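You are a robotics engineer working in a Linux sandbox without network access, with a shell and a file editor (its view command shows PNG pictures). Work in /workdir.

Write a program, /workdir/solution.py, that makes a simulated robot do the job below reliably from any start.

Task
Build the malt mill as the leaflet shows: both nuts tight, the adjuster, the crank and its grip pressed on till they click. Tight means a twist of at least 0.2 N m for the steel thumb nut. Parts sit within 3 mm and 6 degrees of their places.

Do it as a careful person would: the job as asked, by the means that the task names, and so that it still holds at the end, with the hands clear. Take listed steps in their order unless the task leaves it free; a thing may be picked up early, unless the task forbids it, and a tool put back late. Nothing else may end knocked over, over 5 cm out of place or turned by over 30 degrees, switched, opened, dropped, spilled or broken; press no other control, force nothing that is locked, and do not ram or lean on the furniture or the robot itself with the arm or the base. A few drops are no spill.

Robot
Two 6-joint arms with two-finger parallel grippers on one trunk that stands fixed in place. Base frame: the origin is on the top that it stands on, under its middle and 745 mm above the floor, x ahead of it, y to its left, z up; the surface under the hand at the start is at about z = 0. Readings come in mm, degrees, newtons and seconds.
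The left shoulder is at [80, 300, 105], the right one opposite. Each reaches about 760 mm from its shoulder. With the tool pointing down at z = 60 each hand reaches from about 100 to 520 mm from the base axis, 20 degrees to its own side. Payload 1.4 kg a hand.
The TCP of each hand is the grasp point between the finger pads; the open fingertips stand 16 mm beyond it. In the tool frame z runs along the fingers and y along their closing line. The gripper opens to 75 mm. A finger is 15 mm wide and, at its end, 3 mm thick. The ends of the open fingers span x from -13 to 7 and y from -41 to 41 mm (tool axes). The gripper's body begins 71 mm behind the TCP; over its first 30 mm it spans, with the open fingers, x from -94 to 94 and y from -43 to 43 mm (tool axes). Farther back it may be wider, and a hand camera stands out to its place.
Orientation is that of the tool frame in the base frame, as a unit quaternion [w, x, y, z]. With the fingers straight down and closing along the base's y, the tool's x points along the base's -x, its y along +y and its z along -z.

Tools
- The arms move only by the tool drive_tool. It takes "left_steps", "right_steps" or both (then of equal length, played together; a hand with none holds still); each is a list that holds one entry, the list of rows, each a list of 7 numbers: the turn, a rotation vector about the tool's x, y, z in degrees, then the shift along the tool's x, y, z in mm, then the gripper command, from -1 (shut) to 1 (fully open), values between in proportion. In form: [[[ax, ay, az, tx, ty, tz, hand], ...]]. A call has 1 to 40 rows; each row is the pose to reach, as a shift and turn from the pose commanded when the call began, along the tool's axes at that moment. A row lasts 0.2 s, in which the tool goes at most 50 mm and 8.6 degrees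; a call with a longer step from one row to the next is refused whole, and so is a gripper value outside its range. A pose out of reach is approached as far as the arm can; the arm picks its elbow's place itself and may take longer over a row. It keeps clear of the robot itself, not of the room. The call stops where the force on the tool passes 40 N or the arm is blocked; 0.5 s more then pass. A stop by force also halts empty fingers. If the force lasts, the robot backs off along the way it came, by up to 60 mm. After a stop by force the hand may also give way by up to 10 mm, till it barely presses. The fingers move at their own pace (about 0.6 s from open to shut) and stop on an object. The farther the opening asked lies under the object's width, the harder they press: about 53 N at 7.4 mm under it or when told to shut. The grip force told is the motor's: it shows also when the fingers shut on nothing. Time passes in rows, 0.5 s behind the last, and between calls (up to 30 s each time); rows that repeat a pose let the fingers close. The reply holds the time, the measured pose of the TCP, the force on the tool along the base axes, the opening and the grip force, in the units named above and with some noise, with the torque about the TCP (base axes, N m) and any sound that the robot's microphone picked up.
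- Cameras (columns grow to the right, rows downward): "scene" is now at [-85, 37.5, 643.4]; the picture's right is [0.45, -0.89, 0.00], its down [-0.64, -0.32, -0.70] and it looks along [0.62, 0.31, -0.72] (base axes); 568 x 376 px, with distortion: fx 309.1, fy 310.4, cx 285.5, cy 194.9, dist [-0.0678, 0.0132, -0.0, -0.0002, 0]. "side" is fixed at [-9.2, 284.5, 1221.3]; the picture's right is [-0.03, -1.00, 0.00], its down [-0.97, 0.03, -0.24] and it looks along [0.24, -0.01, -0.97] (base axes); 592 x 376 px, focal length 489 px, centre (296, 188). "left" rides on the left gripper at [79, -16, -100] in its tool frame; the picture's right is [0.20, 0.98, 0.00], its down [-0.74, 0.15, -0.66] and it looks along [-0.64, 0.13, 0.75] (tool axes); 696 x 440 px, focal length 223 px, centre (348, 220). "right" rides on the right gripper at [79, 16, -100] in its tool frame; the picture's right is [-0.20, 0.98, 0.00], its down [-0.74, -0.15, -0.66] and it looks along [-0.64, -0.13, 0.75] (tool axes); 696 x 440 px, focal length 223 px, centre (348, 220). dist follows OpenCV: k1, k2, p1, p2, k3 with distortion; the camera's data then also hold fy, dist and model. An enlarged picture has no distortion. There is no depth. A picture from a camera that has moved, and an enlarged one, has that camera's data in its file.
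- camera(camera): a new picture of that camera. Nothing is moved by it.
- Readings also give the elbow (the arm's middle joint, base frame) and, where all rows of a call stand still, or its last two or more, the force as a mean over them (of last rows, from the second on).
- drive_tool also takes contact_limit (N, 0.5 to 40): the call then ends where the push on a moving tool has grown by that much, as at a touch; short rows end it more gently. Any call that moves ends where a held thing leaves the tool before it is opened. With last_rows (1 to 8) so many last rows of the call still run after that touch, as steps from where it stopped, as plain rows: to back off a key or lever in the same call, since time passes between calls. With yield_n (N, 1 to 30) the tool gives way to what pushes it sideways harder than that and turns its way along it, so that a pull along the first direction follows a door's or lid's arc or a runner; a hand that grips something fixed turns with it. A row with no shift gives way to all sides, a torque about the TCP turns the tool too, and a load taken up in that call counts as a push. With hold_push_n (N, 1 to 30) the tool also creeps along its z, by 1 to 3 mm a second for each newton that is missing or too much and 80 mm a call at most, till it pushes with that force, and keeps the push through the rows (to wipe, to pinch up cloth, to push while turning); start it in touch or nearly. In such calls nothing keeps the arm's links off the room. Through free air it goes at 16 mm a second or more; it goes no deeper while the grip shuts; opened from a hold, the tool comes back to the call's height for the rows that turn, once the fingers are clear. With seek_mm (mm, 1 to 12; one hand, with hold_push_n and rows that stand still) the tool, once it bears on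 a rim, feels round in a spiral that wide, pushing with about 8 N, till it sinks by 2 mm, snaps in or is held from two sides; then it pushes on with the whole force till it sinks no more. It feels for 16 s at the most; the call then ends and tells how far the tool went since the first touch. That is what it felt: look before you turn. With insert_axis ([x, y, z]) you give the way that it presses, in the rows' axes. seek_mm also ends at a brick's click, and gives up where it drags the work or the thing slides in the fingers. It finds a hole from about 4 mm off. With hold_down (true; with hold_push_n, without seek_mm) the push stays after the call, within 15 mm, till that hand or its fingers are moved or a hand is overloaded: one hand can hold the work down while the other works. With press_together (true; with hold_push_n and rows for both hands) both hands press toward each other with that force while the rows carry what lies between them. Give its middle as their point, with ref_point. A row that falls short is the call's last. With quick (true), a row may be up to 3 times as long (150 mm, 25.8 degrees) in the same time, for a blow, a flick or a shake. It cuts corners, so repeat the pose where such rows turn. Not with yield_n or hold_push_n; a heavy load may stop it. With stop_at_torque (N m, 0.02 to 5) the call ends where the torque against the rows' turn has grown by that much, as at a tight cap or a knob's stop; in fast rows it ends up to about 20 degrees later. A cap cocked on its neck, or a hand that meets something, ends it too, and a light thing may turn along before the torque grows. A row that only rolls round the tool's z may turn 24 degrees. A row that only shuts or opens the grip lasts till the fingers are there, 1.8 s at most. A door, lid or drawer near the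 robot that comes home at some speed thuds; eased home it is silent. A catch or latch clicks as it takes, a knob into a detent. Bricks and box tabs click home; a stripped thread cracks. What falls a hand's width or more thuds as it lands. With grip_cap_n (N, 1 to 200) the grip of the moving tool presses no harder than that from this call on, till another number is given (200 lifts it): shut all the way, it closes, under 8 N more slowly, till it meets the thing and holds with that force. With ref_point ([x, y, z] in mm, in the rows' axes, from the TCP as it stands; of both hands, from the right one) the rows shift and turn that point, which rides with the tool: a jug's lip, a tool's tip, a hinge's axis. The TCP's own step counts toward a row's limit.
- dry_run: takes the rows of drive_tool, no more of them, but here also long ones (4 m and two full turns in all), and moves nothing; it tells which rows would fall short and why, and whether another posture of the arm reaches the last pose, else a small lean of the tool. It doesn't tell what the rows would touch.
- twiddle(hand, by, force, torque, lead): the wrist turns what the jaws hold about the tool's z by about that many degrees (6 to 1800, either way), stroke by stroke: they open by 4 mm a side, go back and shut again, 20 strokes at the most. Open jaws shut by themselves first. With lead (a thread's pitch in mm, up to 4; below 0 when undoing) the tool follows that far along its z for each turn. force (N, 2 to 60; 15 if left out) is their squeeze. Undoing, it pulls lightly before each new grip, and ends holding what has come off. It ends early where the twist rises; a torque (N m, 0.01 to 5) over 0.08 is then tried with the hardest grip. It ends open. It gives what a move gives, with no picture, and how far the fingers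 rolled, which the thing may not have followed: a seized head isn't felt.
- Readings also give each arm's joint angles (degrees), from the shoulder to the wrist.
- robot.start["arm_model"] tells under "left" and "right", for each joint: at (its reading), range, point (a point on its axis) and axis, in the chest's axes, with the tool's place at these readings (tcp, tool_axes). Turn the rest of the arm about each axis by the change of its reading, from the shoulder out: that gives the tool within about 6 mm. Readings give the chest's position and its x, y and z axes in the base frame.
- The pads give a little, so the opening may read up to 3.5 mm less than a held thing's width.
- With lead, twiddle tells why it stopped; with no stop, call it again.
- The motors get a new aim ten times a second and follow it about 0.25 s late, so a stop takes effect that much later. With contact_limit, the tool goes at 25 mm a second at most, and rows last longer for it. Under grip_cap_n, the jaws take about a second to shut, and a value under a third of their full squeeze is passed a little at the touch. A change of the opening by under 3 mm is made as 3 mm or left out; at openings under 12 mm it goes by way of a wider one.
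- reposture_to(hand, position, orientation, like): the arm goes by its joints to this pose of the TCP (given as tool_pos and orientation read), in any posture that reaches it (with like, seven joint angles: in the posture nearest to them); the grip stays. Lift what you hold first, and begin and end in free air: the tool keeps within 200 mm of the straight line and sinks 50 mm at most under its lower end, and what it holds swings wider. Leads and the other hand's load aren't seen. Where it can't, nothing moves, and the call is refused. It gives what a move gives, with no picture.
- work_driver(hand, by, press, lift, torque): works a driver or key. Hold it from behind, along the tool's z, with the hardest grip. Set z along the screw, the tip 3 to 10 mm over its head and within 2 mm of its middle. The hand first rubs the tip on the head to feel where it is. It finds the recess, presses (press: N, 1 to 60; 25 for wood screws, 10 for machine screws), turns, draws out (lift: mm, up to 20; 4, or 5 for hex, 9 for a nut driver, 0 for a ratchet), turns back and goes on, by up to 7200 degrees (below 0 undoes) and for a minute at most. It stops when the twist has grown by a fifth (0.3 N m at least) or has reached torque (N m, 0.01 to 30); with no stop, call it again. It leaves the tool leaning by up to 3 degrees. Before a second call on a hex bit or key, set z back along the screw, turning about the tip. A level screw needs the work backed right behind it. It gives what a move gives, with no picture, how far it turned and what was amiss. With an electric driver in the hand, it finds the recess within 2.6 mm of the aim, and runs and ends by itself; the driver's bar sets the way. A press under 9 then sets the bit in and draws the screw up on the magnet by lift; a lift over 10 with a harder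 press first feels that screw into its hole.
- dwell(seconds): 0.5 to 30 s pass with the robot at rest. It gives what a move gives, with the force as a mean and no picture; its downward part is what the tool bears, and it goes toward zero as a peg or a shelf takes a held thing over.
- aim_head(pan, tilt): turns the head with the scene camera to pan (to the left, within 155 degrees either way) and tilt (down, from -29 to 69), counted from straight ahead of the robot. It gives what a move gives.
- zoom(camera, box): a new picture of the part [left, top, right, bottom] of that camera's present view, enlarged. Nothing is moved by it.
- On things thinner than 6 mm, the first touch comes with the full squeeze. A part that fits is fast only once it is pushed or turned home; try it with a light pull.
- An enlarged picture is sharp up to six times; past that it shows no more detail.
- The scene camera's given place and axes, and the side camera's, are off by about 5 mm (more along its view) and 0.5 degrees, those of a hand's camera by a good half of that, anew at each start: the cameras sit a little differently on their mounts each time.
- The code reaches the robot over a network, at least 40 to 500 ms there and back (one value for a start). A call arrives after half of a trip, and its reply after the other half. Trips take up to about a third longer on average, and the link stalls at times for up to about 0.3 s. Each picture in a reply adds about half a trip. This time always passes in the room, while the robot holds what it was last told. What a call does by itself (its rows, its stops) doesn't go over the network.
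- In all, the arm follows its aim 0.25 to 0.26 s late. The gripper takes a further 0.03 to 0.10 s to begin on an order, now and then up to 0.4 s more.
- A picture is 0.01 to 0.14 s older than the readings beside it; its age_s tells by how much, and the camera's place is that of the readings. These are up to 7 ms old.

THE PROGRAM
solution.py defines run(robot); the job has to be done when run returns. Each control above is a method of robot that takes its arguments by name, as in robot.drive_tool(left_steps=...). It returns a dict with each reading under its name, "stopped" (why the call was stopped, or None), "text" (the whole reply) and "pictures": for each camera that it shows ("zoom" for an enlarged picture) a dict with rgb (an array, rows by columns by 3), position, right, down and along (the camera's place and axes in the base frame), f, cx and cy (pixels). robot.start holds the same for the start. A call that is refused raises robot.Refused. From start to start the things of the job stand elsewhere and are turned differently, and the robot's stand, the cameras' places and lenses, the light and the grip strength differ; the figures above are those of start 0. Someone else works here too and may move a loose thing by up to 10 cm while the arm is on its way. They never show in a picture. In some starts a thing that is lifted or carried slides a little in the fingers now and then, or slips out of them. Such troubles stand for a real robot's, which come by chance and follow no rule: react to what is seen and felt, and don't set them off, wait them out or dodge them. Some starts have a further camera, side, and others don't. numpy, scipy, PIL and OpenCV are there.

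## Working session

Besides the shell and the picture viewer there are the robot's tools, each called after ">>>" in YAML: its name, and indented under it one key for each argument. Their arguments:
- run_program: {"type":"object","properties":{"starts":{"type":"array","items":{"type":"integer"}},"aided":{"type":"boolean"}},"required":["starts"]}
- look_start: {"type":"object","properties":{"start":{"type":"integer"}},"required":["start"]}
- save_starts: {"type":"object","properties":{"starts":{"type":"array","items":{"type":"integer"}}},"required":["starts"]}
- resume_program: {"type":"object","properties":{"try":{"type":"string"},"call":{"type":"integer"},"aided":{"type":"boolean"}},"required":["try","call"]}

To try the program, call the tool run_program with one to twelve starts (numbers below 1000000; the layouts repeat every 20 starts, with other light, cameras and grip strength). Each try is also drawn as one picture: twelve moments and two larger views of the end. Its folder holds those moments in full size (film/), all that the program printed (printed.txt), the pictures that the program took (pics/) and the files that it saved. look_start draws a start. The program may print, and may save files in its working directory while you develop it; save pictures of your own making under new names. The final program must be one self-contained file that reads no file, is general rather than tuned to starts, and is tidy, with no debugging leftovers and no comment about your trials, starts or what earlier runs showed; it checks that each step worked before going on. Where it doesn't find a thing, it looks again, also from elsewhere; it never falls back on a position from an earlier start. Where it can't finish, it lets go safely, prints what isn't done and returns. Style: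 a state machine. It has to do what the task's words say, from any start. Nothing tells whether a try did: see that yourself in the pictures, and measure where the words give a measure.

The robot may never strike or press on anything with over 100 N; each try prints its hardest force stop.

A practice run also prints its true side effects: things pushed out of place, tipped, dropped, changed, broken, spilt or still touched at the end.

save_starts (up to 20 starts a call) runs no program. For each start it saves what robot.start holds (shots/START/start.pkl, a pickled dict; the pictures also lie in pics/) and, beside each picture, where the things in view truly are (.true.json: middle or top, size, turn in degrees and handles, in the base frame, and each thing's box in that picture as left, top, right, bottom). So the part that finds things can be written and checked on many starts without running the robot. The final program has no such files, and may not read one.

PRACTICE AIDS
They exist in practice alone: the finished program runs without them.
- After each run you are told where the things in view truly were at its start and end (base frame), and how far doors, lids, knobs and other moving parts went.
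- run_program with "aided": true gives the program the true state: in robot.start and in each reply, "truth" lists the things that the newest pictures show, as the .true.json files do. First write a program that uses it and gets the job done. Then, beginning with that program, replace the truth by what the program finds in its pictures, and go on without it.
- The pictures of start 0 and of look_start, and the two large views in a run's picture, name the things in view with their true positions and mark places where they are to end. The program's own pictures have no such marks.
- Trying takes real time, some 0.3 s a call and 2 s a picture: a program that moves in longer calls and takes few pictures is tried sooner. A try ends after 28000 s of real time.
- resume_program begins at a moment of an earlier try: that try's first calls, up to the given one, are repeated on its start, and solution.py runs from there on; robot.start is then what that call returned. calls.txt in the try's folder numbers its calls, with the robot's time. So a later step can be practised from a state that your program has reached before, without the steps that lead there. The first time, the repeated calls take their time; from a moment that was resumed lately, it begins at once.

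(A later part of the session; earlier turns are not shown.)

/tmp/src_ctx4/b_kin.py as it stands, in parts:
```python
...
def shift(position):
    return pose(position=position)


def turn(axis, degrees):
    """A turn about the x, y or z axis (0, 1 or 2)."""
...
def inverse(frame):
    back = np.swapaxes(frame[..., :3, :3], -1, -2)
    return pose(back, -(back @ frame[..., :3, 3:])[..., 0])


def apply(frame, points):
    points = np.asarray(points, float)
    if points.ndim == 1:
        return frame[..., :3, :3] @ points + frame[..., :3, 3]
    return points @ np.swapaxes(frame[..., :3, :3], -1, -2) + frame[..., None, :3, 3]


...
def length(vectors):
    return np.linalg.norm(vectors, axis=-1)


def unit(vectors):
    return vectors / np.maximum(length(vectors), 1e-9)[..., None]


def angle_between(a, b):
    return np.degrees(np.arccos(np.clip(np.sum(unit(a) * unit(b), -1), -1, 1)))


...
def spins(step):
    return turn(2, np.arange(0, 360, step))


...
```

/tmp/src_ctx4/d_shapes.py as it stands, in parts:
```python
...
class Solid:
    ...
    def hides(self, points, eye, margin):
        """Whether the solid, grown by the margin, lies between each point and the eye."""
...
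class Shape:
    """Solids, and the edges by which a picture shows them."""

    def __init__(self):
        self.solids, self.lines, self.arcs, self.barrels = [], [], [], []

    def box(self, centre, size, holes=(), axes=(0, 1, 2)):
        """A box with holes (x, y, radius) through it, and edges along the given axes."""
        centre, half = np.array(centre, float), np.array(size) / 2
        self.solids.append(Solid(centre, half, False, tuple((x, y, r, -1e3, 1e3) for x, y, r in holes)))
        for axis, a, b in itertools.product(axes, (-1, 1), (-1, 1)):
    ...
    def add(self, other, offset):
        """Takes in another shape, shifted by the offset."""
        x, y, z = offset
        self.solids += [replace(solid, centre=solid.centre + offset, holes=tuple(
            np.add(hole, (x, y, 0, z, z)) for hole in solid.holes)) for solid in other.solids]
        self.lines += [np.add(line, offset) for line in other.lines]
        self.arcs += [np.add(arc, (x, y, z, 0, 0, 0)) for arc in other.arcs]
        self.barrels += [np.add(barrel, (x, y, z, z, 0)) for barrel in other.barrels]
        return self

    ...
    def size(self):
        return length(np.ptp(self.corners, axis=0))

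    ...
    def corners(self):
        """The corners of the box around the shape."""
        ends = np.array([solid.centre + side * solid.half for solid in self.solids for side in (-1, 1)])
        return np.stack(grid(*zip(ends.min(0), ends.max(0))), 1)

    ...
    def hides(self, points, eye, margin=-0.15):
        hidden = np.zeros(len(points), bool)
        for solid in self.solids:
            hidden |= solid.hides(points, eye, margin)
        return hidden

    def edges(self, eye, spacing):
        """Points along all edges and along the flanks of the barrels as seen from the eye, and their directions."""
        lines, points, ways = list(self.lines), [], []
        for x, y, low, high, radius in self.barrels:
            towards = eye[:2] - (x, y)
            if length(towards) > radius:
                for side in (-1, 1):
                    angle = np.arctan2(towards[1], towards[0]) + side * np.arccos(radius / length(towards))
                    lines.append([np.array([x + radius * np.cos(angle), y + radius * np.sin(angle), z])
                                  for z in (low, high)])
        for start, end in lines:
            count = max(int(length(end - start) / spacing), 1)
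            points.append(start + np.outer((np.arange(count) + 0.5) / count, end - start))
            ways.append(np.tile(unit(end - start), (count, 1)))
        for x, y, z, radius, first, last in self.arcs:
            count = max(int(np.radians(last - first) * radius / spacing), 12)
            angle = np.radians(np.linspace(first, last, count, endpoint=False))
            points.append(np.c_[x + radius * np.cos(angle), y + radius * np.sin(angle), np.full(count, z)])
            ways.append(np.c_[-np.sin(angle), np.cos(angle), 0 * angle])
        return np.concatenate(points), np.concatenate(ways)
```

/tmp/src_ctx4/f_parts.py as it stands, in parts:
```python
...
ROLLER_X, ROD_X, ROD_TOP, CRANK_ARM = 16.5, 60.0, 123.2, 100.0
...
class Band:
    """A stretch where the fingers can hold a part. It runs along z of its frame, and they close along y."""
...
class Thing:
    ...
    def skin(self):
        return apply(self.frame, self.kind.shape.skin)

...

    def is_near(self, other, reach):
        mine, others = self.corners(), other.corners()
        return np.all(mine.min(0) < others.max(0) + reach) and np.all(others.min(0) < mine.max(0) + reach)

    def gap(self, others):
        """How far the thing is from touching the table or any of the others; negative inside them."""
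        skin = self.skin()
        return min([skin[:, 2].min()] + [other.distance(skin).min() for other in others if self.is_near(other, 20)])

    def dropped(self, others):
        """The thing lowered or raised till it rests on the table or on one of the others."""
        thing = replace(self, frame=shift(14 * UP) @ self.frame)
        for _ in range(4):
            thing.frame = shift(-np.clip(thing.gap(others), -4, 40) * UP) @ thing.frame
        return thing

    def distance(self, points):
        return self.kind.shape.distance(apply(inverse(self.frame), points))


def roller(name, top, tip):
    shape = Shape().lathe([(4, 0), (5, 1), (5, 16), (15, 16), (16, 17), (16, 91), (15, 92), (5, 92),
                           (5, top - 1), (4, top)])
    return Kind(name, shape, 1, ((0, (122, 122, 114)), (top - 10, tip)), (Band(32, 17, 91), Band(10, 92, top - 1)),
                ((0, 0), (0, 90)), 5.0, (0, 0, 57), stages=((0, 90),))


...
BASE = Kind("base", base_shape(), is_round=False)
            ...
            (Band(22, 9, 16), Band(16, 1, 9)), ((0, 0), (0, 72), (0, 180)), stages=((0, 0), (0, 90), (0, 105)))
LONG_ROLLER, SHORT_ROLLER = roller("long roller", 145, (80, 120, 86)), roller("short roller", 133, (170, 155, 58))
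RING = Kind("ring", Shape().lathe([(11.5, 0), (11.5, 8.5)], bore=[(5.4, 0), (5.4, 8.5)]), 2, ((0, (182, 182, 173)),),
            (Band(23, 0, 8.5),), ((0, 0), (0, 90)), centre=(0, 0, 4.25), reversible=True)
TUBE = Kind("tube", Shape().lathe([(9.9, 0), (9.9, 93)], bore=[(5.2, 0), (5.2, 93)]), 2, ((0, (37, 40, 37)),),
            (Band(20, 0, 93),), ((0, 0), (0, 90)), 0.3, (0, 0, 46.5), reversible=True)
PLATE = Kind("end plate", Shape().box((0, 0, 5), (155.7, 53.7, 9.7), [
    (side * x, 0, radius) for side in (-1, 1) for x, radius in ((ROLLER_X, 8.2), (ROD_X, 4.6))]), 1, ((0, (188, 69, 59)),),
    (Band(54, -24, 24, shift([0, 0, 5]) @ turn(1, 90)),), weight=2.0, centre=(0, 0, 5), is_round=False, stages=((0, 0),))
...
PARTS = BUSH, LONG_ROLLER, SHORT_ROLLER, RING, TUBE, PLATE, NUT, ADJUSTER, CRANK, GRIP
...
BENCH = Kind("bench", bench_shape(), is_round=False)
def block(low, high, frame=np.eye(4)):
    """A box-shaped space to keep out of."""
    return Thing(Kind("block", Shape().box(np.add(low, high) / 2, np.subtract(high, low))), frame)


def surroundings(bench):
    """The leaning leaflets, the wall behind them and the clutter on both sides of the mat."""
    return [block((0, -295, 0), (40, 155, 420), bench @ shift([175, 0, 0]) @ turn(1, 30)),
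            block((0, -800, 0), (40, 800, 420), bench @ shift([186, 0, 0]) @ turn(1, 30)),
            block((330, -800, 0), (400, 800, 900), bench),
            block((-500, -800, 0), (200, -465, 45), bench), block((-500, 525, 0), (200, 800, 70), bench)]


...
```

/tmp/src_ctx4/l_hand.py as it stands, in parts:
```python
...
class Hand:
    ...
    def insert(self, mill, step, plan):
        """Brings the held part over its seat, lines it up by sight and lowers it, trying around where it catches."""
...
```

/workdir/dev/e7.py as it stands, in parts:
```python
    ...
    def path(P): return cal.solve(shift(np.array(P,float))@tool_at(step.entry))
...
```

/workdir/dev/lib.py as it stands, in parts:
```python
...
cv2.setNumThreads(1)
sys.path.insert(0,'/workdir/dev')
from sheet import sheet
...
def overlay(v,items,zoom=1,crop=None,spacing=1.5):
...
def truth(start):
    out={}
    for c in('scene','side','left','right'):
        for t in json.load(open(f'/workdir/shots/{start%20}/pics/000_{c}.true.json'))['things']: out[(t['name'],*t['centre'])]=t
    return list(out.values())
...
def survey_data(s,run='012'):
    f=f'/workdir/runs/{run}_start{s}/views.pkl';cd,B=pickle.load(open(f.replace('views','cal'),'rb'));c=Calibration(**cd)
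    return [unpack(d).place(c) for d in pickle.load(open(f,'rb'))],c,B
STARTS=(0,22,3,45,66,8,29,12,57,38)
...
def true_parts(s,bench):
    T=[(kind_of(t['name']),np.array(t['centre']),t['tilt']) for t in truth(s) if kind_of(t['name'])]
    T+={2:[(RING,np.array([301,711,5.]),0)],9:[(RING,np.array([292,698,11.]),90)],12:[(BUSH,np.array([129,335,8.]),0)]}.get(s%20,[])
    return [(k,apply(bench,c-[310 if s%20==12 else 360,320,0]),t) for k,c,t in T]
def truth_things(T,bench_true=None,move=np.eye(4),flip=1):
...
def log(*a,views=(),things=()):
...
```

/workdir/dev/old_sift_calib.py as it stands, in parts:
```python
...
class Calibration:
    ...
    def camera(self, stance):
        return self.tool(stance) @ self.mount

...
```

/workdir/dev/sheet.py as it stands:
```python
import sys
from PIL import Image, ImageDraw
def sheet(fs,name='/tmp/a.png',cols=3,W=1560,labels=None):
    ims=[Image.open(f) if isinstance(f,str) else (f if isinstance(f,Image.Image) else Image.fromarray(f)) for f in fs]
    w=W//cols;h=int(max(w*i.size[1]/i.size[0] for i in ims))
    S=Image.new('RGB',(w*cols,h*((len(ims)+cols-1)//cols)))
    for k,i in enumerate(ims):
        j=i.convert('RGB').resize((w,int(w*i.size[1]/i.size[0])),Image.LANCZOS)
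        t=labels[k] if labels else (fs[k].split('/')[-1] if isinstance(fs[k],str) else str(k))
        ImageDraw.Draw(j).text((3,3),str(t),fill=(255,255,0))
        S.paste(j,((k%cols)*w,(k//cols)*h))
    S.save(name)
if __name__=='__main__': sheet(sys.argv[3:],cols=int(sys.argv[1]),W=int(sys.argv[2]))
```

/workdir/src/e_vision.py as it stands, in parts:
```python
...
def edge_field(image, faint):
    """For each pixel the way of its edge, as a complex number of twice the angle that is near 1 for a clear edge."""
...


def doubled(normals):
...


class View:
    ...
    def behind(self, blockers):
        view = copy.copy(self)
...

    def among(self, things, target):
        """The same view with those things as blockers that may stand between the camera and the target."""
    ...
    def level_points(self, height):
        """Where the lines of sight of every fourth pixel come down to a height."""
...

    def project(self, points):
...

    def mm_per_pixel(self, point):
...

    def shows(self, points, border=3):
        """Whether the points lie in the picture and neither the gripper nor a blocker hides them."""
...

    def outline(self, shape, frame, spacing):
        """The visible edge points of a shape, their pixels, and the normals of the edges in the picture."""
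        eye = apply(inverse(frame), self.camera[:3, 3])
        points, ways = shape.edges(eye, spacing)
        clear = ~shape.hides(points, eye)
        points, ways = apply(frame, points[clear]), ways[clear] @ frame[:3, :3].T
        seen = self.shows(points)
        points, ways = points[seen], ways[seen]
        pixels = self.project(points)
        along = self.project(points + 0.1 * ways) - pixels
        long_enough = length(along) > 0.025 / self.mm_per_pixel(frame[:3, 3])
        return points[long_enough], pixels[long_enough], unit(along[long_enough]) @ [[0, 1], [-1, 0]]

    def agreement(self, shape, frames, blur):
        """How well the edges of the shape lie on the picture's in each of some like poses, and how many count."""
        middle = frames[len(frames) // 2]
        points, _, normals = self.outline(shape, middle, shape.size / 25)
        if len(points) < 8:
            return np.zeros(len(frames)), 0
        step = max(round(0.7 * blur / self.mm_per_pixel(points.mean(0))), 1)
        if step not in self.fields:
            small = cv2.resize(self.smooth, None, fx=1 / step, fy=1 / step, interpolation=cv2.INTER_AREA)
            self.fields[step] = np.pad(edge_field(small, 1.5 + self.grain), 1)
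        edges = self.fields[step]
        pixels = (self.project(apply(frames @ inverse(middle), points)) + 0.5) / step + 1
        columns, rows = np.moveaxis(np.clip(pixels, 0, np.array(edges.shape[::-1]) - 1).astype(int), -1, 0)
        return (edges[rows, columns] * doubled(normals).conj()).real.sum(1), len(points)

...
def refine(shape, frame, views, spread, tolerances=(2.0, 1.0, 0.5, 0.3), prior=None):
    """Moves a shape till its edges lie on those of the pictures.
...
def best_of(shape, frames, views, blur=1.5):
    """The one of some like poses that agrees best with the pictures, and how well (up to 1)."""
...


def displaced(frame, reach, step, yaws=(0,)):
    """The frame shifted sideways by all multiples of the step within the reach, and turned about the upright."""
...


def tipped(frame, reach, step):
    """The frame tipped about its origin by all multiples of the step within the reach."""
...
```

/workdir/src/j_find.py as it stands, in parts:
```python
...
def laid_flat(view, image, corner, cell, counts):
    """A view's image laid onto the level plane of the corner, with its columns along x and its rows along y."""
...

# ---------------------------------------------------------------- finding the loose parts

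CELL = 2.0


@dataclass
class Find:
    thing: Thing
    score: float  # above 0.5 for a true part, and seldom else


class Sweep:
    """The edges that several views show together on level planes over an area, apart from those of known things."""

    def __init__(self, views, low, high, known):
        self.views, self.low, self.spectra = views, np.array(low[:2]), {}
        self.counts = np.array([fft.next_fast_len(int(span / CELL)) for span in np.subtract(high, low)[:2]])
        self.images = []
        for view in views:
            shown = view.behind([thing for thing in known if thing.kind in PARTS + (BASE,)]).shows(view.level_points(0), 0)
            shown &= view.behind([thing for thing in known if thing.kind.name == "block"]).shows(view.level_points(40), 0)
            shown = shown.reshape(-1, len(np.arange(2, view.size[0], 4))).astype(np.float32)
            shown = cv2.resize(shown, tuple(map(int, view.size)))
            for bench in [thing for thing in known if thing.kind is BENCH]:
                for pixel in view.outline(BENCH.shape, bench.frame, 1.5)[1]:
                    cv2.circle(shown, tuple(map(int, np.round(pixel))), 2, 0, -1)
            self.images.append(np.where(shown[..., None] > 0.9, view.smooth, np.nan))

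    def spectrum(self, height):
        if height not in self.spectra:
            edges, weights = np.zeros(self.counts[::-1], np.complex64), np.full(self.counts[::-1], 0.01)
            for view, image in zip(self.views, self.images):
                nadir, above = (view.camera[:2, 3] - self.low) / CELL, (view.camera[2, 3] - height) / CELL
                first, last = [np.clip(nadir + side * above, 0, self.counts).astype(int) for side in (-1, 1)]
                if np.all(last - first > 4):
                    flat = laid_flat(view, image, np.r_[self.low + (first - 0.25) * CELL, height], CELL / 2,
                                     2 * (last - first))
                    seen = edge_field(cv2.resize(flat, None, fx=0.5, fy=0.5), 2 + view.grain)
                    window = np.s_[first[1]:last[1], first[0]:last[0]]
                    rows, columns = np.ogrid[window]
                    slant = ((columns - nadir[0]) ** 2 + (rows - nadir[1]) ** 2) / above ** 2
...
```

View /tmp/a.png

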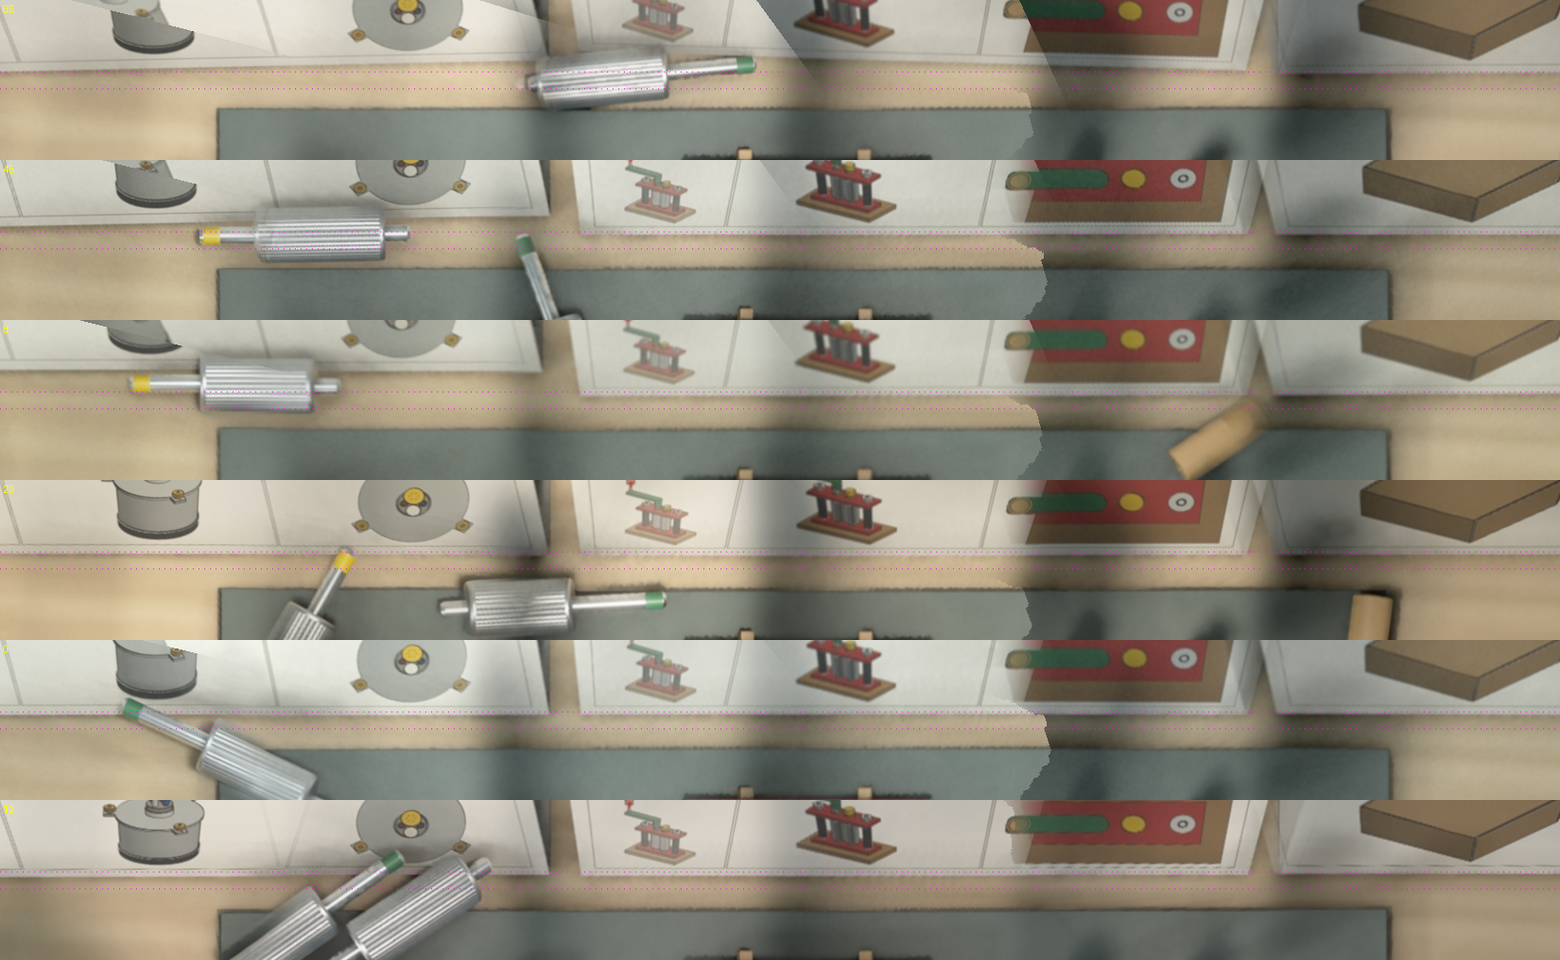

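```bash
cd /workdir && python - <<'E'
s=open('src/j_find.py').read()
a=s.index("# ---------------------------------------------------------------- finding the loose parts")
s=s[:a]+'''# ---------------------------------------------------------------- finding the loose parts

CELL = 2.0


@dataclass
class Find:
    thing: Thing
    score: float


def ranked(finds):
    return sorted(finds, key=lambda find: -find.score)


def colour_misses(seen, colour):
    """How the seen colours differ from a colour in tint and brightness, each in its usual spread."""
    red, green, blue = np.moveaxis(np.log(np.add(seen, 4) / np.add(colour, 4)), -1, 0)
    return np.stack([(red - green) / 0.08, (blue - green) / 0.11, green / 0.35], -1)


class Sweep:
    """What several views show together on level planes over an area, apart from the known things."""

    def __init__(self, views, low, high, known, floors):
        self.views, self.low, self.known, self.floors = views, np.array(low[:2]), known, np.array(floors)
        self.counts = np.array([fft.next_fast_len(int(span / CELL)) for span in np.subtract(high, low)[:2]])
        self.images, self.planes = [self.masked(view) for view in views], {}

    def masked(self, view):
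        """The view's image, with NaN on the known parts, on what is kept out of, and along the fixtures' edges."""
        shown = view.behind([thing for thing in self.known if thing.kind in PARTS]).shows(view.level_points(0), 0)
        shown &= view.behind([thing for thing in self.known if thing.kind.name == "block"]).shows(view.level_points(45), 0)
        shown = shown.reshape(-1, len(np.arange(2, view.size[0], 4))).astype(np.float32)
        shown = cv2.resize(shown, tuple(map(int, view.size)))
        for thing in self.known:
            if thing.kind in (BENCH, BASE):
                for pixel in view.outline(thing.kind.shape, thing.frame, 1.5)[1]:
                    cv2.circle(shown, tuple(map(int, np.round(pixel))), 2, 0, -1)
        return np.where(shown[..., None] > 0.9, view.smooth, np.nan)

    def plane(self, height):
        """The spectrum of the edges and the colours on the plane at a height."""
        if height not in self.planes:
            edges, weights = np.zeros(self.counts[::-1], np.complex64), np.full(self.counts[::-1], 0.01)
            colours = np.zeros((*weights.shape, 3))
            for view, image in zip(self.views, self.images):
                nadir, above = (view.camera[:2, 3] - self.low) / CELL, (view.camera[2, 3] - height) / CELL
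                first, last = [np.clip(nadir + side * 1.2 * above, 0, self.counts).astype(int) for side in (-1, 1)]
                if np.all(last - first > 4):
                    corner = np.r_[self.low + (first - 0.25) * CELL, height]
                    flat = cv2.resize(laid_flat(view, image, corner, CELL / 2, 2 * (last - first)), None, fx=0.5, fy=0.5)
                    seen, window = edge_field(flat, 2 + view.grain), np.s_[first[1]:last[1], first[0]:last[0]]
                    rows, columns = np.ogrid[window]
                    slant = ((columns - nadir[0]) ** 2 + (rows - nadir[1]) ** 2) / above ** 2
                    weight = np.isfinite(seen) / (1 + slant) ** 6
                    edges[window] += np.nan_to_num(seen) * weight
                    colours[window] += np.nan_to_num(flat) * weight[..., None]
                    weights[window] += weight
            self.planes[height] = (fft.fft2((edges / weights).astype(np.complex64)),
                                   np.uint8(colours / np.maximum(weights - 0.01, 1e-6)[..., None]))
        return self.planes[height]

    def hunches(self, kind):
        """The poses in which the part, as seen from above, fits the edges and the colours best."""
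        found = []
        for turns in kind.lies:
            points, ways, face, height = from_above(kind, turns)
            spectra, colours = map(np.array, zip(*[self.plane(4 * round((floor + height) / 4)) for floor in self.floors]))
            best, best_yaw = np.zeros((2, *spectra.shape), np.float32)
            for yaw in [0] if kind.is_round and turns[1] % 180 == 0 else np.arange(0, 360, 650 / kind.shape.size):
                rotation, template = turn(2, yaw)[:2, :2], np.zeros(spectra.shape[1:], np.complex64)
                columns, rows = np.round(points @ rotation.T / CELL).astype(int).T
                np.add.at(template, (rows, columns), -doubled(ways @ rotation.T) / (len(points) + 15))
                scores = fft.ifft2(spectra * fft.fft2(template).conj()).real
                best_yaw[scores > best] = yaw
                np.maximum(best, scores, out=best)
            peaks = levels, rows, columns = np.nonzero((best == ndimage.maximum_filter(best, (3, 7, 7))) & (best > 0.15))
            places = shift(np.c_[self.low + CELL * np.c_[columns, rows], self.floors[levels]]) @ turn(2, best_yaw[peaks])
            cells = np.clip(np.round((apply(places, face)[..., :2] - self.low) / CELL), 0, self.counts - 1).astype(int)
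            seen = np.median(colours[levels[:, None], cells[..., 1], cells[..., 0]], 1)
            scores = best[peaks] - 0.07 * np.maximum(length(colour_misses(seen, kind.colours[0][1])) - 1.5, 0)
            resting = kind.resting(turns)
            found += [Find(Thing(kind, places[i] @ resting), scores[i]) for i in np.argsort(-scores)[:200]]
        return ranked(found)


@cache
def from_above(kind, turns):
    """What shows a resting part from above: points and directions of edges, points on its face, their usual height."""
    frame = kind.resting(turns)
    eye = apply(inverse(frame), 320 * UP)
    points, ways = kind.shape.edges(eye, 1.5)
    clear = ~kind.shape.hides(points, eye, -0.05)
    points, ways = apply(frame, points[clear]), ways[clear] @ frame[:3, :3].T
    height = np.median(points[:, 2])
    plain = (np.abs(points[:, 2] - height) < 20) & (np.abs(ways[:, 2]) < 0.8)
    face = apply(frame, kind.shape.skin[~kind.shape.hides(kind.shape.skin, eye)])
    return points[plain, :2], unit(ways[plain, :2]), face[::len(face) // 40 + 1] * [0.9, 0.9, 1], height


def views_of(thing, views, others, count=4):
    """The views that show most of the thing, and largest."""
    middle, points = thing.middle(), thing.skin()[::7]
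    views = [view for view in views if np.all(np.abs(view.project(middle) / view.size - 0.5) < 0.5)]
    worth = np.array([view.shows(points).mean() ** 4 / view.mm_per_pixel(middle) for view in views])
    best = np.argsort(-worth)[:count]
    return [views[index].among(others, thing) for index in best if worth[index] > 0.2 * worth.max()]


def off_colour(thing, views):
    """How unlike its kind the body and the tip of the thing are coloured in the views; up to 2 is usual."""
    starts, colours = zip(*thing.kind.colours)
    samples, misses = [view.colours(thing) for view in views], [9.0, 0.0]
    for index, colour in enumerate(colours):
        patches = [seen[np.digitize(heights, starts[1:]) == index] for heights, seen in samples]
        medians = [np.median(seen, 0) for seen in patches if len(seen) > 3]
        if medians:
            misses[index] = length(np.median(colour_misses(medians, colour), 0))
    return misses


def home_in(thing, views, supports, askew=False):
    """Fits a resting part that lies within some mm and degrees of its guessed pose; a true one scores above 0.5."""
    kind = thing.kind
    shape, frame = Shape().add(kind.shape, -kind.middle), thing.frame @ shift(kind.middle)
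    lean = 5 if askew or abs(frame[2, 2]) < 0.99 or not kind.is_round else 1
    frame = best_of(shape, np.concatenate([displaced(shift(height * UP) @ frame, 4.5, 1.5, (-3, 0, 3))
                                           for height in ((-4, -2, 0) if lean > 1 else (0,))]), views, 2)[0]
    if lean > 1:
        frame = best_of(shape, tipped(frame, 16, 2), views, 2)[0]
    fit = refine(shape, frame, views, [lean, lean, 5, 3, 3, 1.5], (2.0, 1.2, 0.8, 0.5))
    thing = Thing(kind, fit.frame @ shift(-kind.middle))
    body, tip = off_colour(thing, views)
    return Find(thing, fit.support + 0.5 * best_of(shape, fit.frame[None], views, 1)[1] - 0.15 * max(body - 2, 0)
                - np.clip(0.07 * (tip - 2), 0, 0.3) - np.clip(0.04 * (abs(thing.gap(supports)) - 2), 0, 0.25))


def twins(thing):
    """What the thing is easily mistaken for: itself end for end, about its main body, and the other roller."""
    kind, band = thing.kind, thing.kind.bands[0]
    if kind.reversible or kind is PLATE:
        return []
    middle = (0, 0, (band.low + band.high) / 2) if kind.is_round else (CRANK_ARM / 2, 0, 28)
    frames = [thing.frame @ shift(middle) @ turn(axis, 180) @ shift(np.negative(middle))
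              for axis in ((0,) if kind.is_round else (0, 1, 2))]
    kinds = ROLLERS if kind in ROLLERS else (kind,)
    return [Thing(kind, frame) for kind in kinds for frame in frames] + [
        Thing(other, thing.frame) for other in kinds if other is not kind]


def identify(thing, views, supports):
    """The best fit of a guessed part or of one of its twins."""
    finds = [home_in(thing, views, supports)]
    if finds[0].score > 0.2:
        finds += [home_in(twin.dropped(supports), views, supports) for twin in twins(finds[0].thing)]
    return ranked(finds)[0]


def finds_of(kind, tries, sweep, spent):
    """Follows up the best hunches for a kind, except for those near to a spent one."""
    leads, finds = [], []
    for hunch in sweep.hunches(kind):
        thing = hunch.thing.dropped(sweep.known)
        if abs(thing.middle() - hunch.thing.middle())[2] < 18 and not any(map(thing.resembles, spent)):
            views = views_of(thing, sweep.views, sweep.known)
            if views:
                frame = best_of(kind.shape, displaced(thing.frame, 3, 1.5, (-3, 0, 3)), views, 2)[0]
                agreement = best_of(kind.shape, displaced(frame, 1.5, 0.75), views, 1)[1]
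                leads.append((hunch.score + agreement - 0.05 * max(off_colour(thing, views)[0], 1.5), thing, views))
        if len(leads) >= 5 * tries:
            break
    for _, thing, views in sorted(leads, key=lambda lead: -lead[0])[:tries]:
        if not any(find.score > 0.85 and find.thing.distance(thing.middle()) < 0 for find in finds):
            finds.append(identify(thing, views, sweep.known))
    return finds


def find_parts(wanted, sweep, spent=(), patience=3):
    """The likeliest parts of the wanted kinds (a list, with repeats) that the sweep shows."""
    finds, parts = [], []
    for kind in dict.fromkeys(wanted):
        finds += finds_of(kind, patience + 2 * wanted.count(kind), sweep, spent)
    for find in ranked(finds):
        thing, solid = find.thing, [thing for thing in sweep.known if thing.kind.name != "block"]
        if (find.score > 0.35 and sum(part.thing.kind is thing.kind for part in parts) < wanted.count(thing.kind)
                and not any(map(thing.overlaps, solid + [part.thing for part in parts]))
                and not any(map(thing.resembles, spent))):
            parts.append(find)
    return parts
'''
open('src/j_find.py','w').write(s)
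s=open('src/f_parts.py').read()
s=s.replace('''    def is_near(self, other, reach):''','''    def resembles(self, other):
        return (self.kind is other.kind and length(self.middle() - other.middle()) < 8
                and angle_between(self.frame[:3, 2], other.frame[:3, 2]) < 25)

    def is_near(self, other, reach):''')
s=s.replace('''LONG_ROLLER, SHORT_ROLLER = roller("long roller", 145, (80, 120, 86)), roller("short roller", 133, (170, 155, 58))''','''LONG_ROLLER, SHORT_ROLLER = roller("long roller", 145, (80, 120, 86)), roller("short roller", 133, (170, 155, 58))
ROLLERS = LONG_ROLLER, SHORT_ROLLER''')
s=s.replace('''(Band(23, 0, 8.5),), ((0, 0), (0, 90)),''','''(Band(23, 0, 8.5),), ((0, 0), (0, 40), (0, 90)),''')
a=s.index("def surroundings(bench):");b=s.index("TRUNK = ")
s=s[:a]+'''def surroundings(bench, parts=()):
    """The clutter beside the mat, the wall, and the leaning leaflets, set back where parts have pushed them."""
    things = [block((330, -800, 0), (400, 800, 900), bench),
              block((-500, -800, 0), (200, -465, 45), bench), block((-500, 525, 0), (200, 800, 70), bench)]
    for y in np.arange(-733, 590, 221):
        half = block((0, y, 0), (40, y + 221, 420), bench @ shift([184, 0, 0]) @ turn(1, 30))
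        pushed = -min([0] + [half.distance(part.skin()).min() for part in parts])
        things.append(replace(half, frame=shift(1.2 * pushed * bench[:3, 0]) @ half.frame))
    return things


'''+s[b:]
s=s.replace('''        return min([skin[:, 2].min()] + [other.distance(skin).min() for other in others if self.is_near(other, 20)])''','''        return min([skin[:, 2].min()] + [other.distance(skin).min() for other in others
                                         if other.kind.name != "block" and self.is_near(other, 20)])''')
open('src/f_parts.py','w').write(s)
E
cd dev && export OMP_NUM_THREADS=1 && cat > t13.py <<'E'
from lib import *
for s in map(int,sys.argv[1:]):
    V,c,B=survey_data(s);bench=B@turn(2,-90)@shift([45,0,-41.6]);base=Thing(BASE,B);T=true_parts(s,bench);t0=time.time()
    bench=refine(BENCH.shape,bench,V[12:],[.01,.01,.5,3,3,.01],(4,2.5,1.5,1,.6)).frame
    known=[base,Thing(BENCH,bench)]+surroundings(bench);wanted=[k for k in PARTS for _ in range(k.count)];o=[];spent=[]
    for n in range(3):
      if wanted:
        P=find_parts(wanted,Sweep(V,bench[:3,3]-[330,490,0],bench[:3,3]+[250,530,0],known,(0,12,26)),spent,3+4*n);o.append('|| %.0fs'%(time.time()-t0))
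        for f in P:
            p=f.thing;d,t=min((length(p.middle()-c),t) for k,c,t in T if k is p.kind);tl=angle_between(p.frame[:3,2],UP)
            bad=d>5.5 or (abs(tl-t)>12 and not p.kind.reversible)
            if bad or f.score<.8 or n: o.append('%s %.2f'%(p.kind.name[:5],f.score)+(' BAD(%.0f %.0f/%.0f %s)'%(d,tl,t,p.middle().round()) if bad else ''))
            if bad: spent.append(p)
            else: known.append(p);wanted.remove(p.kind)
    print(s,', '.join(o),'MISSING',[k.name for k in wanted],flush=True)
E
(python t13.py 0 22 3 45 66 > /tmp/o1 2>&1 & python t13.py 8 29 12 57 38 > /tmp/o2 2>&1; wait); cat /tmp/o1 /tmp/o2
```

```text
0 || 26s, crank 0.74, long  0.72, grip 0.64, short 0.58 MISSING []
22 || 34s, tube 0.79, tube 0.76 BAD(143 91/0 [541. -14.   7.]), long  0.75, short 0.72, nut 0.68, grip 0.63, || 45s, tube 0.76 MISSING []
3 || 26s, long  0.50, short 0.39 MISSING []
45 || 29s, grip 0.76, long  0.76, short 0.62 MISSING []
66 || 26s, grip 0.67, crank 0.64, short 0.62, || 41s, bush 0.65 BAD(248 107/0 [538. 831.   9.]), || 58s, long  0.68 BAD(318 89/90 [556. 114.  17.]), bush 0.58 BAD(649 102/0 [ 548. -147.    9.]) MISSING ['bush', 'long roller']
8 || 36s, long  0.60, short 0.57, grip 0.49, || 49s, bush 0.93 BAD(185 111/73 [559. 822.  12.]), || 61s, bush 0.92 BAD(171 112/73 [559. 800.  12.]) MISSING ['bush']
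29 || 28s, bush 0.88 BAD(280 115/0 [156. 856.  12.]), long  0.71, short 0.64, || 41s, bush 0.88 MISSING []
12 || 27s, long  0.79, grip 0.76, short 0.72, crank 0.67 MISSING []
57 || 28s, grip 0.73, long  0.72 BAD(393 90/83 [566. 789.  17.]), crank 0.70, short 0.70, bush 0.62 BAD(198 74/0 [552. 727.   5.]), || 42s, bush 0.67 BAD(256 71/0 [538. 852.   8.]), long  0.66 BAD(470 88/83 [566. 868.  17.]), || 59s, bush 0.68 BAD(529 97/0 [ 563. -107.   10.]), long  0.67 BAD(389 89/83 [565. 785.  16.]) MISSING ['bush', 'long roller']
38 || 26s, crank 0.78, adjus 0.76, long  0.68, grip 0.60, || 38s, short 0.39 BAD(6 89/90 [517. 619.  22.]), || 50s MISSING ['short roller']
```

```bash
cd /workdir && python - <<'E'
s=open('src/j_find.py').read()
s=s.replace('''    leads, finds = [], []
    for hunch in sweep.hunches(kind):
        thing = hunch.thing.dropped(sweep.known)
''','''    leads, finds = [], []
    for hunch in sweep.hunches(kind):
        if any(other.distance(hunch.thing.middle()) < 4 for other in sweep.known if other.kind.name == "block"):
            continue
        thing = hunch.thing.dropped(sweep.known)
''')
open('src/j_find.py','w').write(s)
E
cd dev && export OMP_NUM_THREADS=1 && cat > t19.py <<'E'
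from lib import *
ims=[];lab=[]
for s,kind in [(66,LONG_ROLLER),(66,BUSH),(8,BUSH),(57,LONG_ROLLER),(57,BUSH),(38,SHORT_ROLLER),(3,SHORT_ROLLER),(3,LONG_ROLLER),(8,GRIP),(8,SHORT_ROLLER)]:
    V,c,B=survey_data(s);bench=B@turn(2,-90)@shift([45,0,-41.6]);base=Thing(BASE,B);T=true_parts(s,bench)
    bench=refine(BENCH.shape,bench,V[12:],[.01,.01,.5,3,3,.01],(4,2.5,1.5,1,.6)).frame
    others=[base,Thing(BENCH,bench)]+surroundings(bench);sw=Sweep(V,bench[:3,3]-[330,490,0],bench[:3,3]+[250,530,0],others,(0,12,26))
    H=[h for h in sw.hunches(kind) if not any(o.distance(h.thing.middle())<4 for o in others if o.kind.name=='block')]
    for k,p,t in T:
        if k is kind and t>20:
            r=[(i,h.thing) for i,h in enumerate(H) if length(h.thing.middle()-p)<20][:3]
            print(s,kind.name,p.round(),t,[(i,(h.middle()-p).round().tolist(),round(angle_between(h.frame[:3,2],UP))) for i,h in r])
            if not r: continue
            h=r[0][1].dropped(others);vs=views_of(h,V,others);f=identify(h,vs,others);th=f.thing
            fit=refine(th.kind.shape,th.frame,vs,[.01]*6,(.5,))
            print('   ',len(vs),th.kind.name,'%.2f sup %.2f agr %.2f gap %.1f'%(f.score,fit.support,best_of(th.kind.shape,th.frame[None],vs,1)[1],th.gap(others)),th.middle()-p,'%.0f'%angle_between(th.frame[:3,2],UP),np.array(off_colour(th,vs)))
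            ims.append(overlay(vs[0],[th],3,1.3,2));lab.append(f'{s} {kind.name}')
sheet(ims,cols=5,labels=lab)
E
python t19.py
```

```text
66 long roller [532. 432.  15.] 90 [(3, [-1.0, 2.0, 13.0], 90), (232, [5.0, 18.0, 1.0], 90)]
    4 long roller 0.22 sup 0.27 agr 0.37 gap -2.3 [-0.19  0.51 -1.31] 90 [0.37 5.06]
66 bush [200. 707.   9.] 90 [(12, [-4.0, 1.0, 13.0], 72), (62, [1.0, 3.0, -1.0], 0), (85, [-3.0, 3.0, -1.0], 180)]
    4 bush 0.40 sup 0.21 agr 0.38 gap -1.0 [1.76 2.2  2.47] 142 [1.33 0.  ]
8 bush [419. 701.   9.] 73 [(19, [1.0, 2.0, 1.0], 72), (26, [10.0, -2.0, 1.0], 72), (152, [2.0, 2.0, -1.0], 0)]
    4 bush 0.18 sup 0.21 agr 0.29 gap -6.5 [ 1.87  1.12 -5.88] 71 [1.23 0.  ]
57 long roller [468. 408.  33.] 83 [(2, [3.0, 3.0, 9.0], 90)]
    4 short roller 0.35 sup 0.40 agr 0.51 gap -1.3 [ 0.44  6.27 -0.79] 82 [0.49 7.5 ]
57 bush [232. 697.   8.] 72 [(185, [-2.0, 1.0, 2.0], 72), (207, [-1.0, 5.0, -0.0], 0), (209, [1.0, 5.0, -0.0], 180)]
    3 bush 0.37 sup 0.23 agr 0.30 gap -0.7 [-0.3   0.94  1.34] 76 [1.2 0. ]
57 bush [306. 724.   7.] 180 [(4, [-1.0, 1.0, 1.0], 0), (10, [-1.0, 1.0, 1.0], 180)]
    3 bush 0.94 sup 0.52 agr 0.85 gap 0.0 [-1.09  0.78  0.75] 179 [1.62 0.  ]
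38 short roller [513. 619.  27.] 90 [(2, [3.0, -0.0, 1.0], 90)]
    2 short roller 0.39 sup 0.38 agr 0.32 gap -5.5 [ 3.63  0.34 -5.34] 89 [0.8 1.6]
3 short roller [474. 671.  27.] 90 [(4, [1.0, 1.0, 1.0], 90)]
    4 short roller 0.39 sup 0.30 agr 0.50 gap -2.6 [ 1.13  3.03 -2.47] 90 [0.64 4.05]
3 long roller [389. 423.  31.] 85 [(3, [1.0, 3.0, 11.0], 90)]
    4 long roller 0.50 sup 0.32 agr 0.64 gap -1.3 [ 1.81  1.11 -0.87] 85 [0.69 4.01]
8 grip [509.  60.  22.] 90 [(8, [-1.0, 0.0, 1.0], 90), (210, [3.0, -12.0, 8.0], 0)]
    3 grip 0.49 sup 0.29 agr 0.39 gap -1.2 [-0.61 -0.02  0.2 ] 88 [1.26 0.  ]
8 short roller [539. 679.  15.] 90 [(1, [-4.0, 0.0, 13.0], 90), (4, [6.0, -2.0, 13.0], 90), (79, [-2.0, 18.0, 1.0], 90)]
    3 short roller 0.54 sup 0.35 agr 0.52 gap -0.4 [ 1.46 -0.32  0.26] 90 [0.26 2.97]
```

View /tmp/a.png

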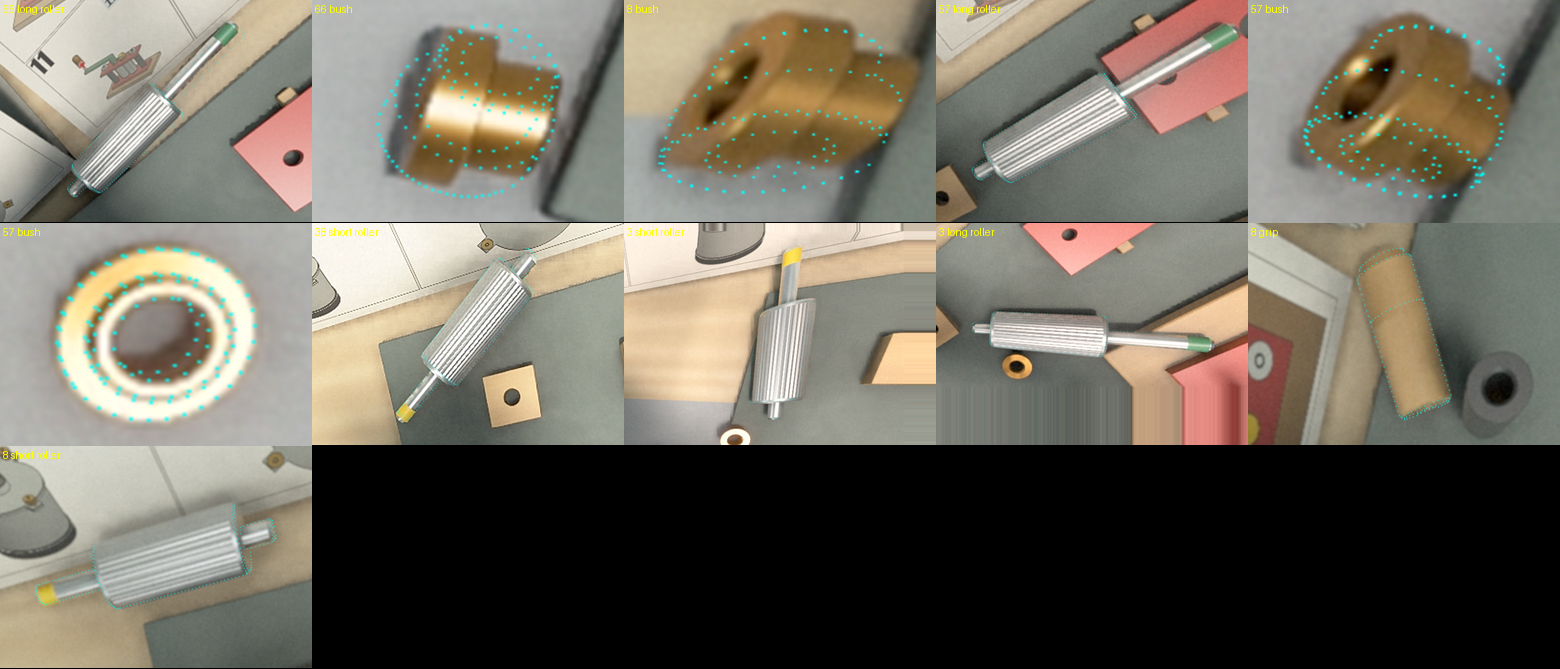

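```bash
cd /workdir && python - <<'E'
s=open('src/d_shapes.py').read()
s=s.replace('''    """Solids, and the edges by which a picture shows them."""
''','''    """Solids, the edges by which a picture shows them, and flutes, of which only the direction is known."""
''')
s=s.replace("self.solids, self.lines, self.arcs, self.barrels = [], [], [], []","self.solids, self.lines, self.arcs, self.barrels, self.flutes = [], [], [], [], []")
s=s.replace('''        self.lines += [np.add(line, offset) for line in other.lines]
''','''        self.lines += [np.add(line, offset) for line in other.lines]
        self.flutes += [np.add(line, offset) for line in other.flutes]
''')
s=s.replace("def edges(self, eye, spacing):","def edges(self, eye, spacing, fluted=False):").replace("lines, points, ways = list(self.lines), [], []","lines, points, ways = self.lines + self.flutes * fluted, [], []")
open('src/d_shapes.py','w').write(s)
s=open('src/e_vision.py').read()
s=s.replace("def outline(self, shape, frame, spacing):","def outline(self, shape, frame, spacing, fluted=False):").replace("points, ways = shape.edges(eye, spacing)","points, ways = shape.edges(eye, spacing, fluted)").replace("self.outline(shape, middle, shape.size / 25)","self.outline(shape, middle, shape.size / 25, True)")
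open('src/e_vision.py','w').write(s)
s=open('src/f_parts.py').read()
s=s.replace('''                           (5, top - 1), (4, top)])
''','''                           (5, top - 1), (4, top)])
    shape.flutes = list(apply(spins(40), [[16, 0, 20], [16, 0, 88]]))
''')
open('src/f_parts.py','w').write(s)
s=open('src/j_find.py').read()
s=s.replace("kind.shape.edges(eye, 1.5)","kind.shape.edges(eye, 1.5, True)")
a=s.index("def twins(");b=s.index("def finds_of(")
s=s[:a]+'''def twins(thing):
    """What the thing is easily mistaken for: the other roller, itself end for end or, if small, lying in any way."""
    kind, band = thing.kind, thing.kind.bands[0]
    if kind.shape.size < 45:
        return [Thing(kind, shift(thing.middle() - apply(frame, kind.middle)) @ frame) for turns in kind.lies
                for frame in spins(24 if turns[1] % 180 else 360) @ kind.resting(turns)]
    if kind in (TUBE, PLATE):
        return []
    middle = (0, 0, (band.low + band.high) / 2) if kind.is_round else (CRANK_ARM / 2, 0, 28)
    frames = [thing.frame @ shift(middle) @ turn(axis, 180) @ shift(np.negative(middle))
              for axis in ((0,) if kind.is_round else (0, 1, 2))]
    kinds = ROLLERS if kind in ROLLERS else (kind,)
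    return [Thing(kind, frame) for kind in kinds for frame in frames] + [
        Thing(other, thing.frame) for other in kinds if other is not kind]


def glance(thing, views):
    """The thing moved by a few mm to where it agrees best with the views, and how well."""
    frame = best_of(thing.kind.shape, displaced(thing.frame, 4.5, 1.5, (-3, 0, 3)), views, 2)[0]
    frame, agreement = best_of(thing.kind.shape, displaced(frame, 1.5, 0.75), views, 1)
    return Find(Thing(thing.kind, frame), agreement)


def identify(thing, views, supports):
    """The best fit of a guessed part or of one of its twins."""
    finds = [home_in(thing, views, supports)]
    if finds[0].score > 0.15:
        others = ranked(glance(twin.dropped(supports), views) for twin in twins(finds[0].thing))
        finds += [home_in(other.thing, views, supports) for other in others[:3]]
    return ranked(finds)[0]


'''+s[b:]
s=s.replace('''                frame = best_of(kind.shape, displaced(thing.frame, 3, 1.5, (-3, 0, 3)), views, 2)[0]
                agreement = best_of(kind.shape, displaced(frame, 1.5, 0.75), views, 1)[1]
                leads.append((hunch.score + agreement - 0.05 * max(off_colour(thing, views)[0], 1.5), thing, views))
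''','''                promise = hunch.score + glance(thing, views).score - 0.1 * max(off_colour(thing, views)[0], 1.5)
                leads.append((promise, thing, views))
''')
open('src/j_find.py','w').write(s)
E
cd dev && export OMP_NUM_THREADS=1 && python t19.py; cat > /tmp/tip.py <<'E'
import sys;sys.path.insert(0,'/workdir/dev')
from lib import *
for s in STARTS:
    V,c,B=survey_data(s);bench=B@turn(2,-90)@shift([45,0,-41.6]);base=Thing(BASE,B);T=true_parts(s,bench);others=[base,Thing(BENCH,bench)];o=[]
    for kind in ROLLERS:
      best=None
      for flip in(1,-1):
        th=[t for t in truth_things(truth(s),move=bench@shift([-310 if s%20==12 else -360,-310 if s%20==17 else -320,0]),flip=flip) if t.kind is kind][0]
        vs=views_of(th,V,others);f=home_in(th,vs,others)
        if best is None or f.score>best[0].score: best=f,vs
      f,vs=best;top=kind.shape.corners[:,2].max();cs=[v.colours(f.thing) for v in vs]
      o.append('%.2f '%f.score+' '.join(str(np.median(c[h>top-10],0).round().astype(int).tolist()).replace(' ','') for h,c in cs[:3] if (h>top-10).sum()>3))
    print(s,' | '.join(o))
E
python /tmp/tip.py
```

```text
66 long roller [532. 432.  15.] 90 [(3, [-5.0, 2.0, 1.0], 90), (27, [-1.0, 16.0, 1.0], 90)]
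    4 long roller 0.23 sup 0.22 agr 0.41 gap -2.1 [-7.11  0.4   5.08] 91 [0.73 4.87]
66 bush [200. 707.   9.] 90 [(12, [-4.0, 1.0, 13.0], 72), (62, [1.0, 3.0, -1.0], 0), (85, [-3.0, 3.0, -1.0], 180)]
    4 bush 0.43 sup 0.29 agr 0.45 gap -3.9 [-1.22  4.75 -3.04] 66 [2.01 0.  ]
8 bush [419. 701.   9.] 73 [(19, [1.0, 2.0, 1.0], 72), (26, [10.0, -2.0, 1.0], 72), (152, [2.0, 2.0, -1.0], 0)]
    4 bush 0.81 sup 0.52 agr 0.58 gap 0.5 [0.8  0.81 1.15] 72 [0.98 0.  ]
57 long roller [468. 408.  33.] 83 [(1, [3.0, 1.0, -5.0], 90)]
    4 short roller 0.39 sup 0.40 agr 0.60 gap -1.3 [ 0.44  6.26 -0.79] 82 [0.49 7.43]
57 bush [232. 697.   8.] 72 [(185, [-2.0, 1.0, 2.0], 72), (207, [-1.0, 5.0, -0.0], 0), (209, [1.0, 5.0, -0.0], 180)]
    3 bush 0.86 sup 0.59 agr 0.53 gap -0.9 [-0.94  0.9   0.84] 73 [1.41 0.  ]
57 bush [306. 724.   7.] 180 [(4, [-1.0, 1.0, 1.0], 0), (10, [-1.0, 1.0, 1.0], 180)]
    3 bush 0.95 sup 0.52 agr 0.85 gap 0.0 [-1.1   0.81  0.71] 180 [1.72 0.  ]
38 short roller [513. 619.  27.] 90 [(1, [1.0, 2.0, 1.0], 90), (28, [-7.0, 14.0, 1.0], 90)]
    2 short roller 0.46 sup 0.37 agr 0.49 gap -5.7 [ 3.36  0.83 -5.46] 89 [0.77 1.99]
3 short roller [474. 671.  27.] 90 [(2, [3.0, 1.0, -11.0], 90)]
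    4 short roller 0.44 sup 0.30 agr 0.58 gap -2.7 [ 1.14  3.04 -2.49] 90 [0.64 3.83]
3 long roller [389. 423.  31.] 85 [(0, [3.0, 1.0, -3.0], 90), (164, [-17.0, -5.0, -3.0], 90)]
    4 long roller 0.51 sup 0.32 agr 0.67 gap -1.4 [ 1.75  1.13 -0.95] 85 [0.78 4.15]
8 grip [509.  60.  22.] 90 [(8, [-1.0, 0.0, 1.0], 90), (210, [3.0, -12.0, 8.0], 0)]
    3 grip 0.49 sup 0.29 agr 0.39 gap -1.2 [-0.61 -0.02  0.2 ] 88 [1.26 0.  ]
8 short roller [539. 679.  15.] 90 [(0, [0.0, 0.0, 1.0], 90), (13, [2.0, 16.0, 1.0], 90)]
    4 short roller 0.54 sup 0.32 agr 0.62 gap -1.2 [ 1.62 -0.24 -0.34] 90 [0.26 3.09]
0 0.76 [111,141,111] [78,111,84] [103,131,107] | 0.55 [157,161,150] [133,125,108]
22 0.77 [77,117,83] [148,158,141] | 0.66 [173,170,163] [134,127,120]
3 0.51 [119,143,107] [132,133,103] [108,122,91] | 0.42 [244,204,73] [225,193,91] [226,200,137]
45 0.78 [93,130,99] [92,98,77] [87,122,87] | 0.66 [175,149,68] [168,153,87] [172,158,77]
66 0.51 [76,111,80] [134,131,107] [113,123,99] | 0.56 [191,185,175] [114,102,81]
8 0.58 [72,84,62] [154,156,122] [126,138,98] | 0.55 [177,153,75] [157,143,78] [156,137,79]
29 0.75 [72,113,73] [129,142,112] [102,122,86] | 0.54 [183,154,56] [156,143,95]
12 0.49 [58,80,64] [64,83,62] | 0.75 [83,80,40]
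57 0.14 [88,107,71] [135,73,63] [96,63,52] | 0.30 [172,144,62] [208,176,93]
38 0.71 [112,147,106] [110,136,111] [109,126,106] | 0.42 [176,153,71] [219,203,153]
```

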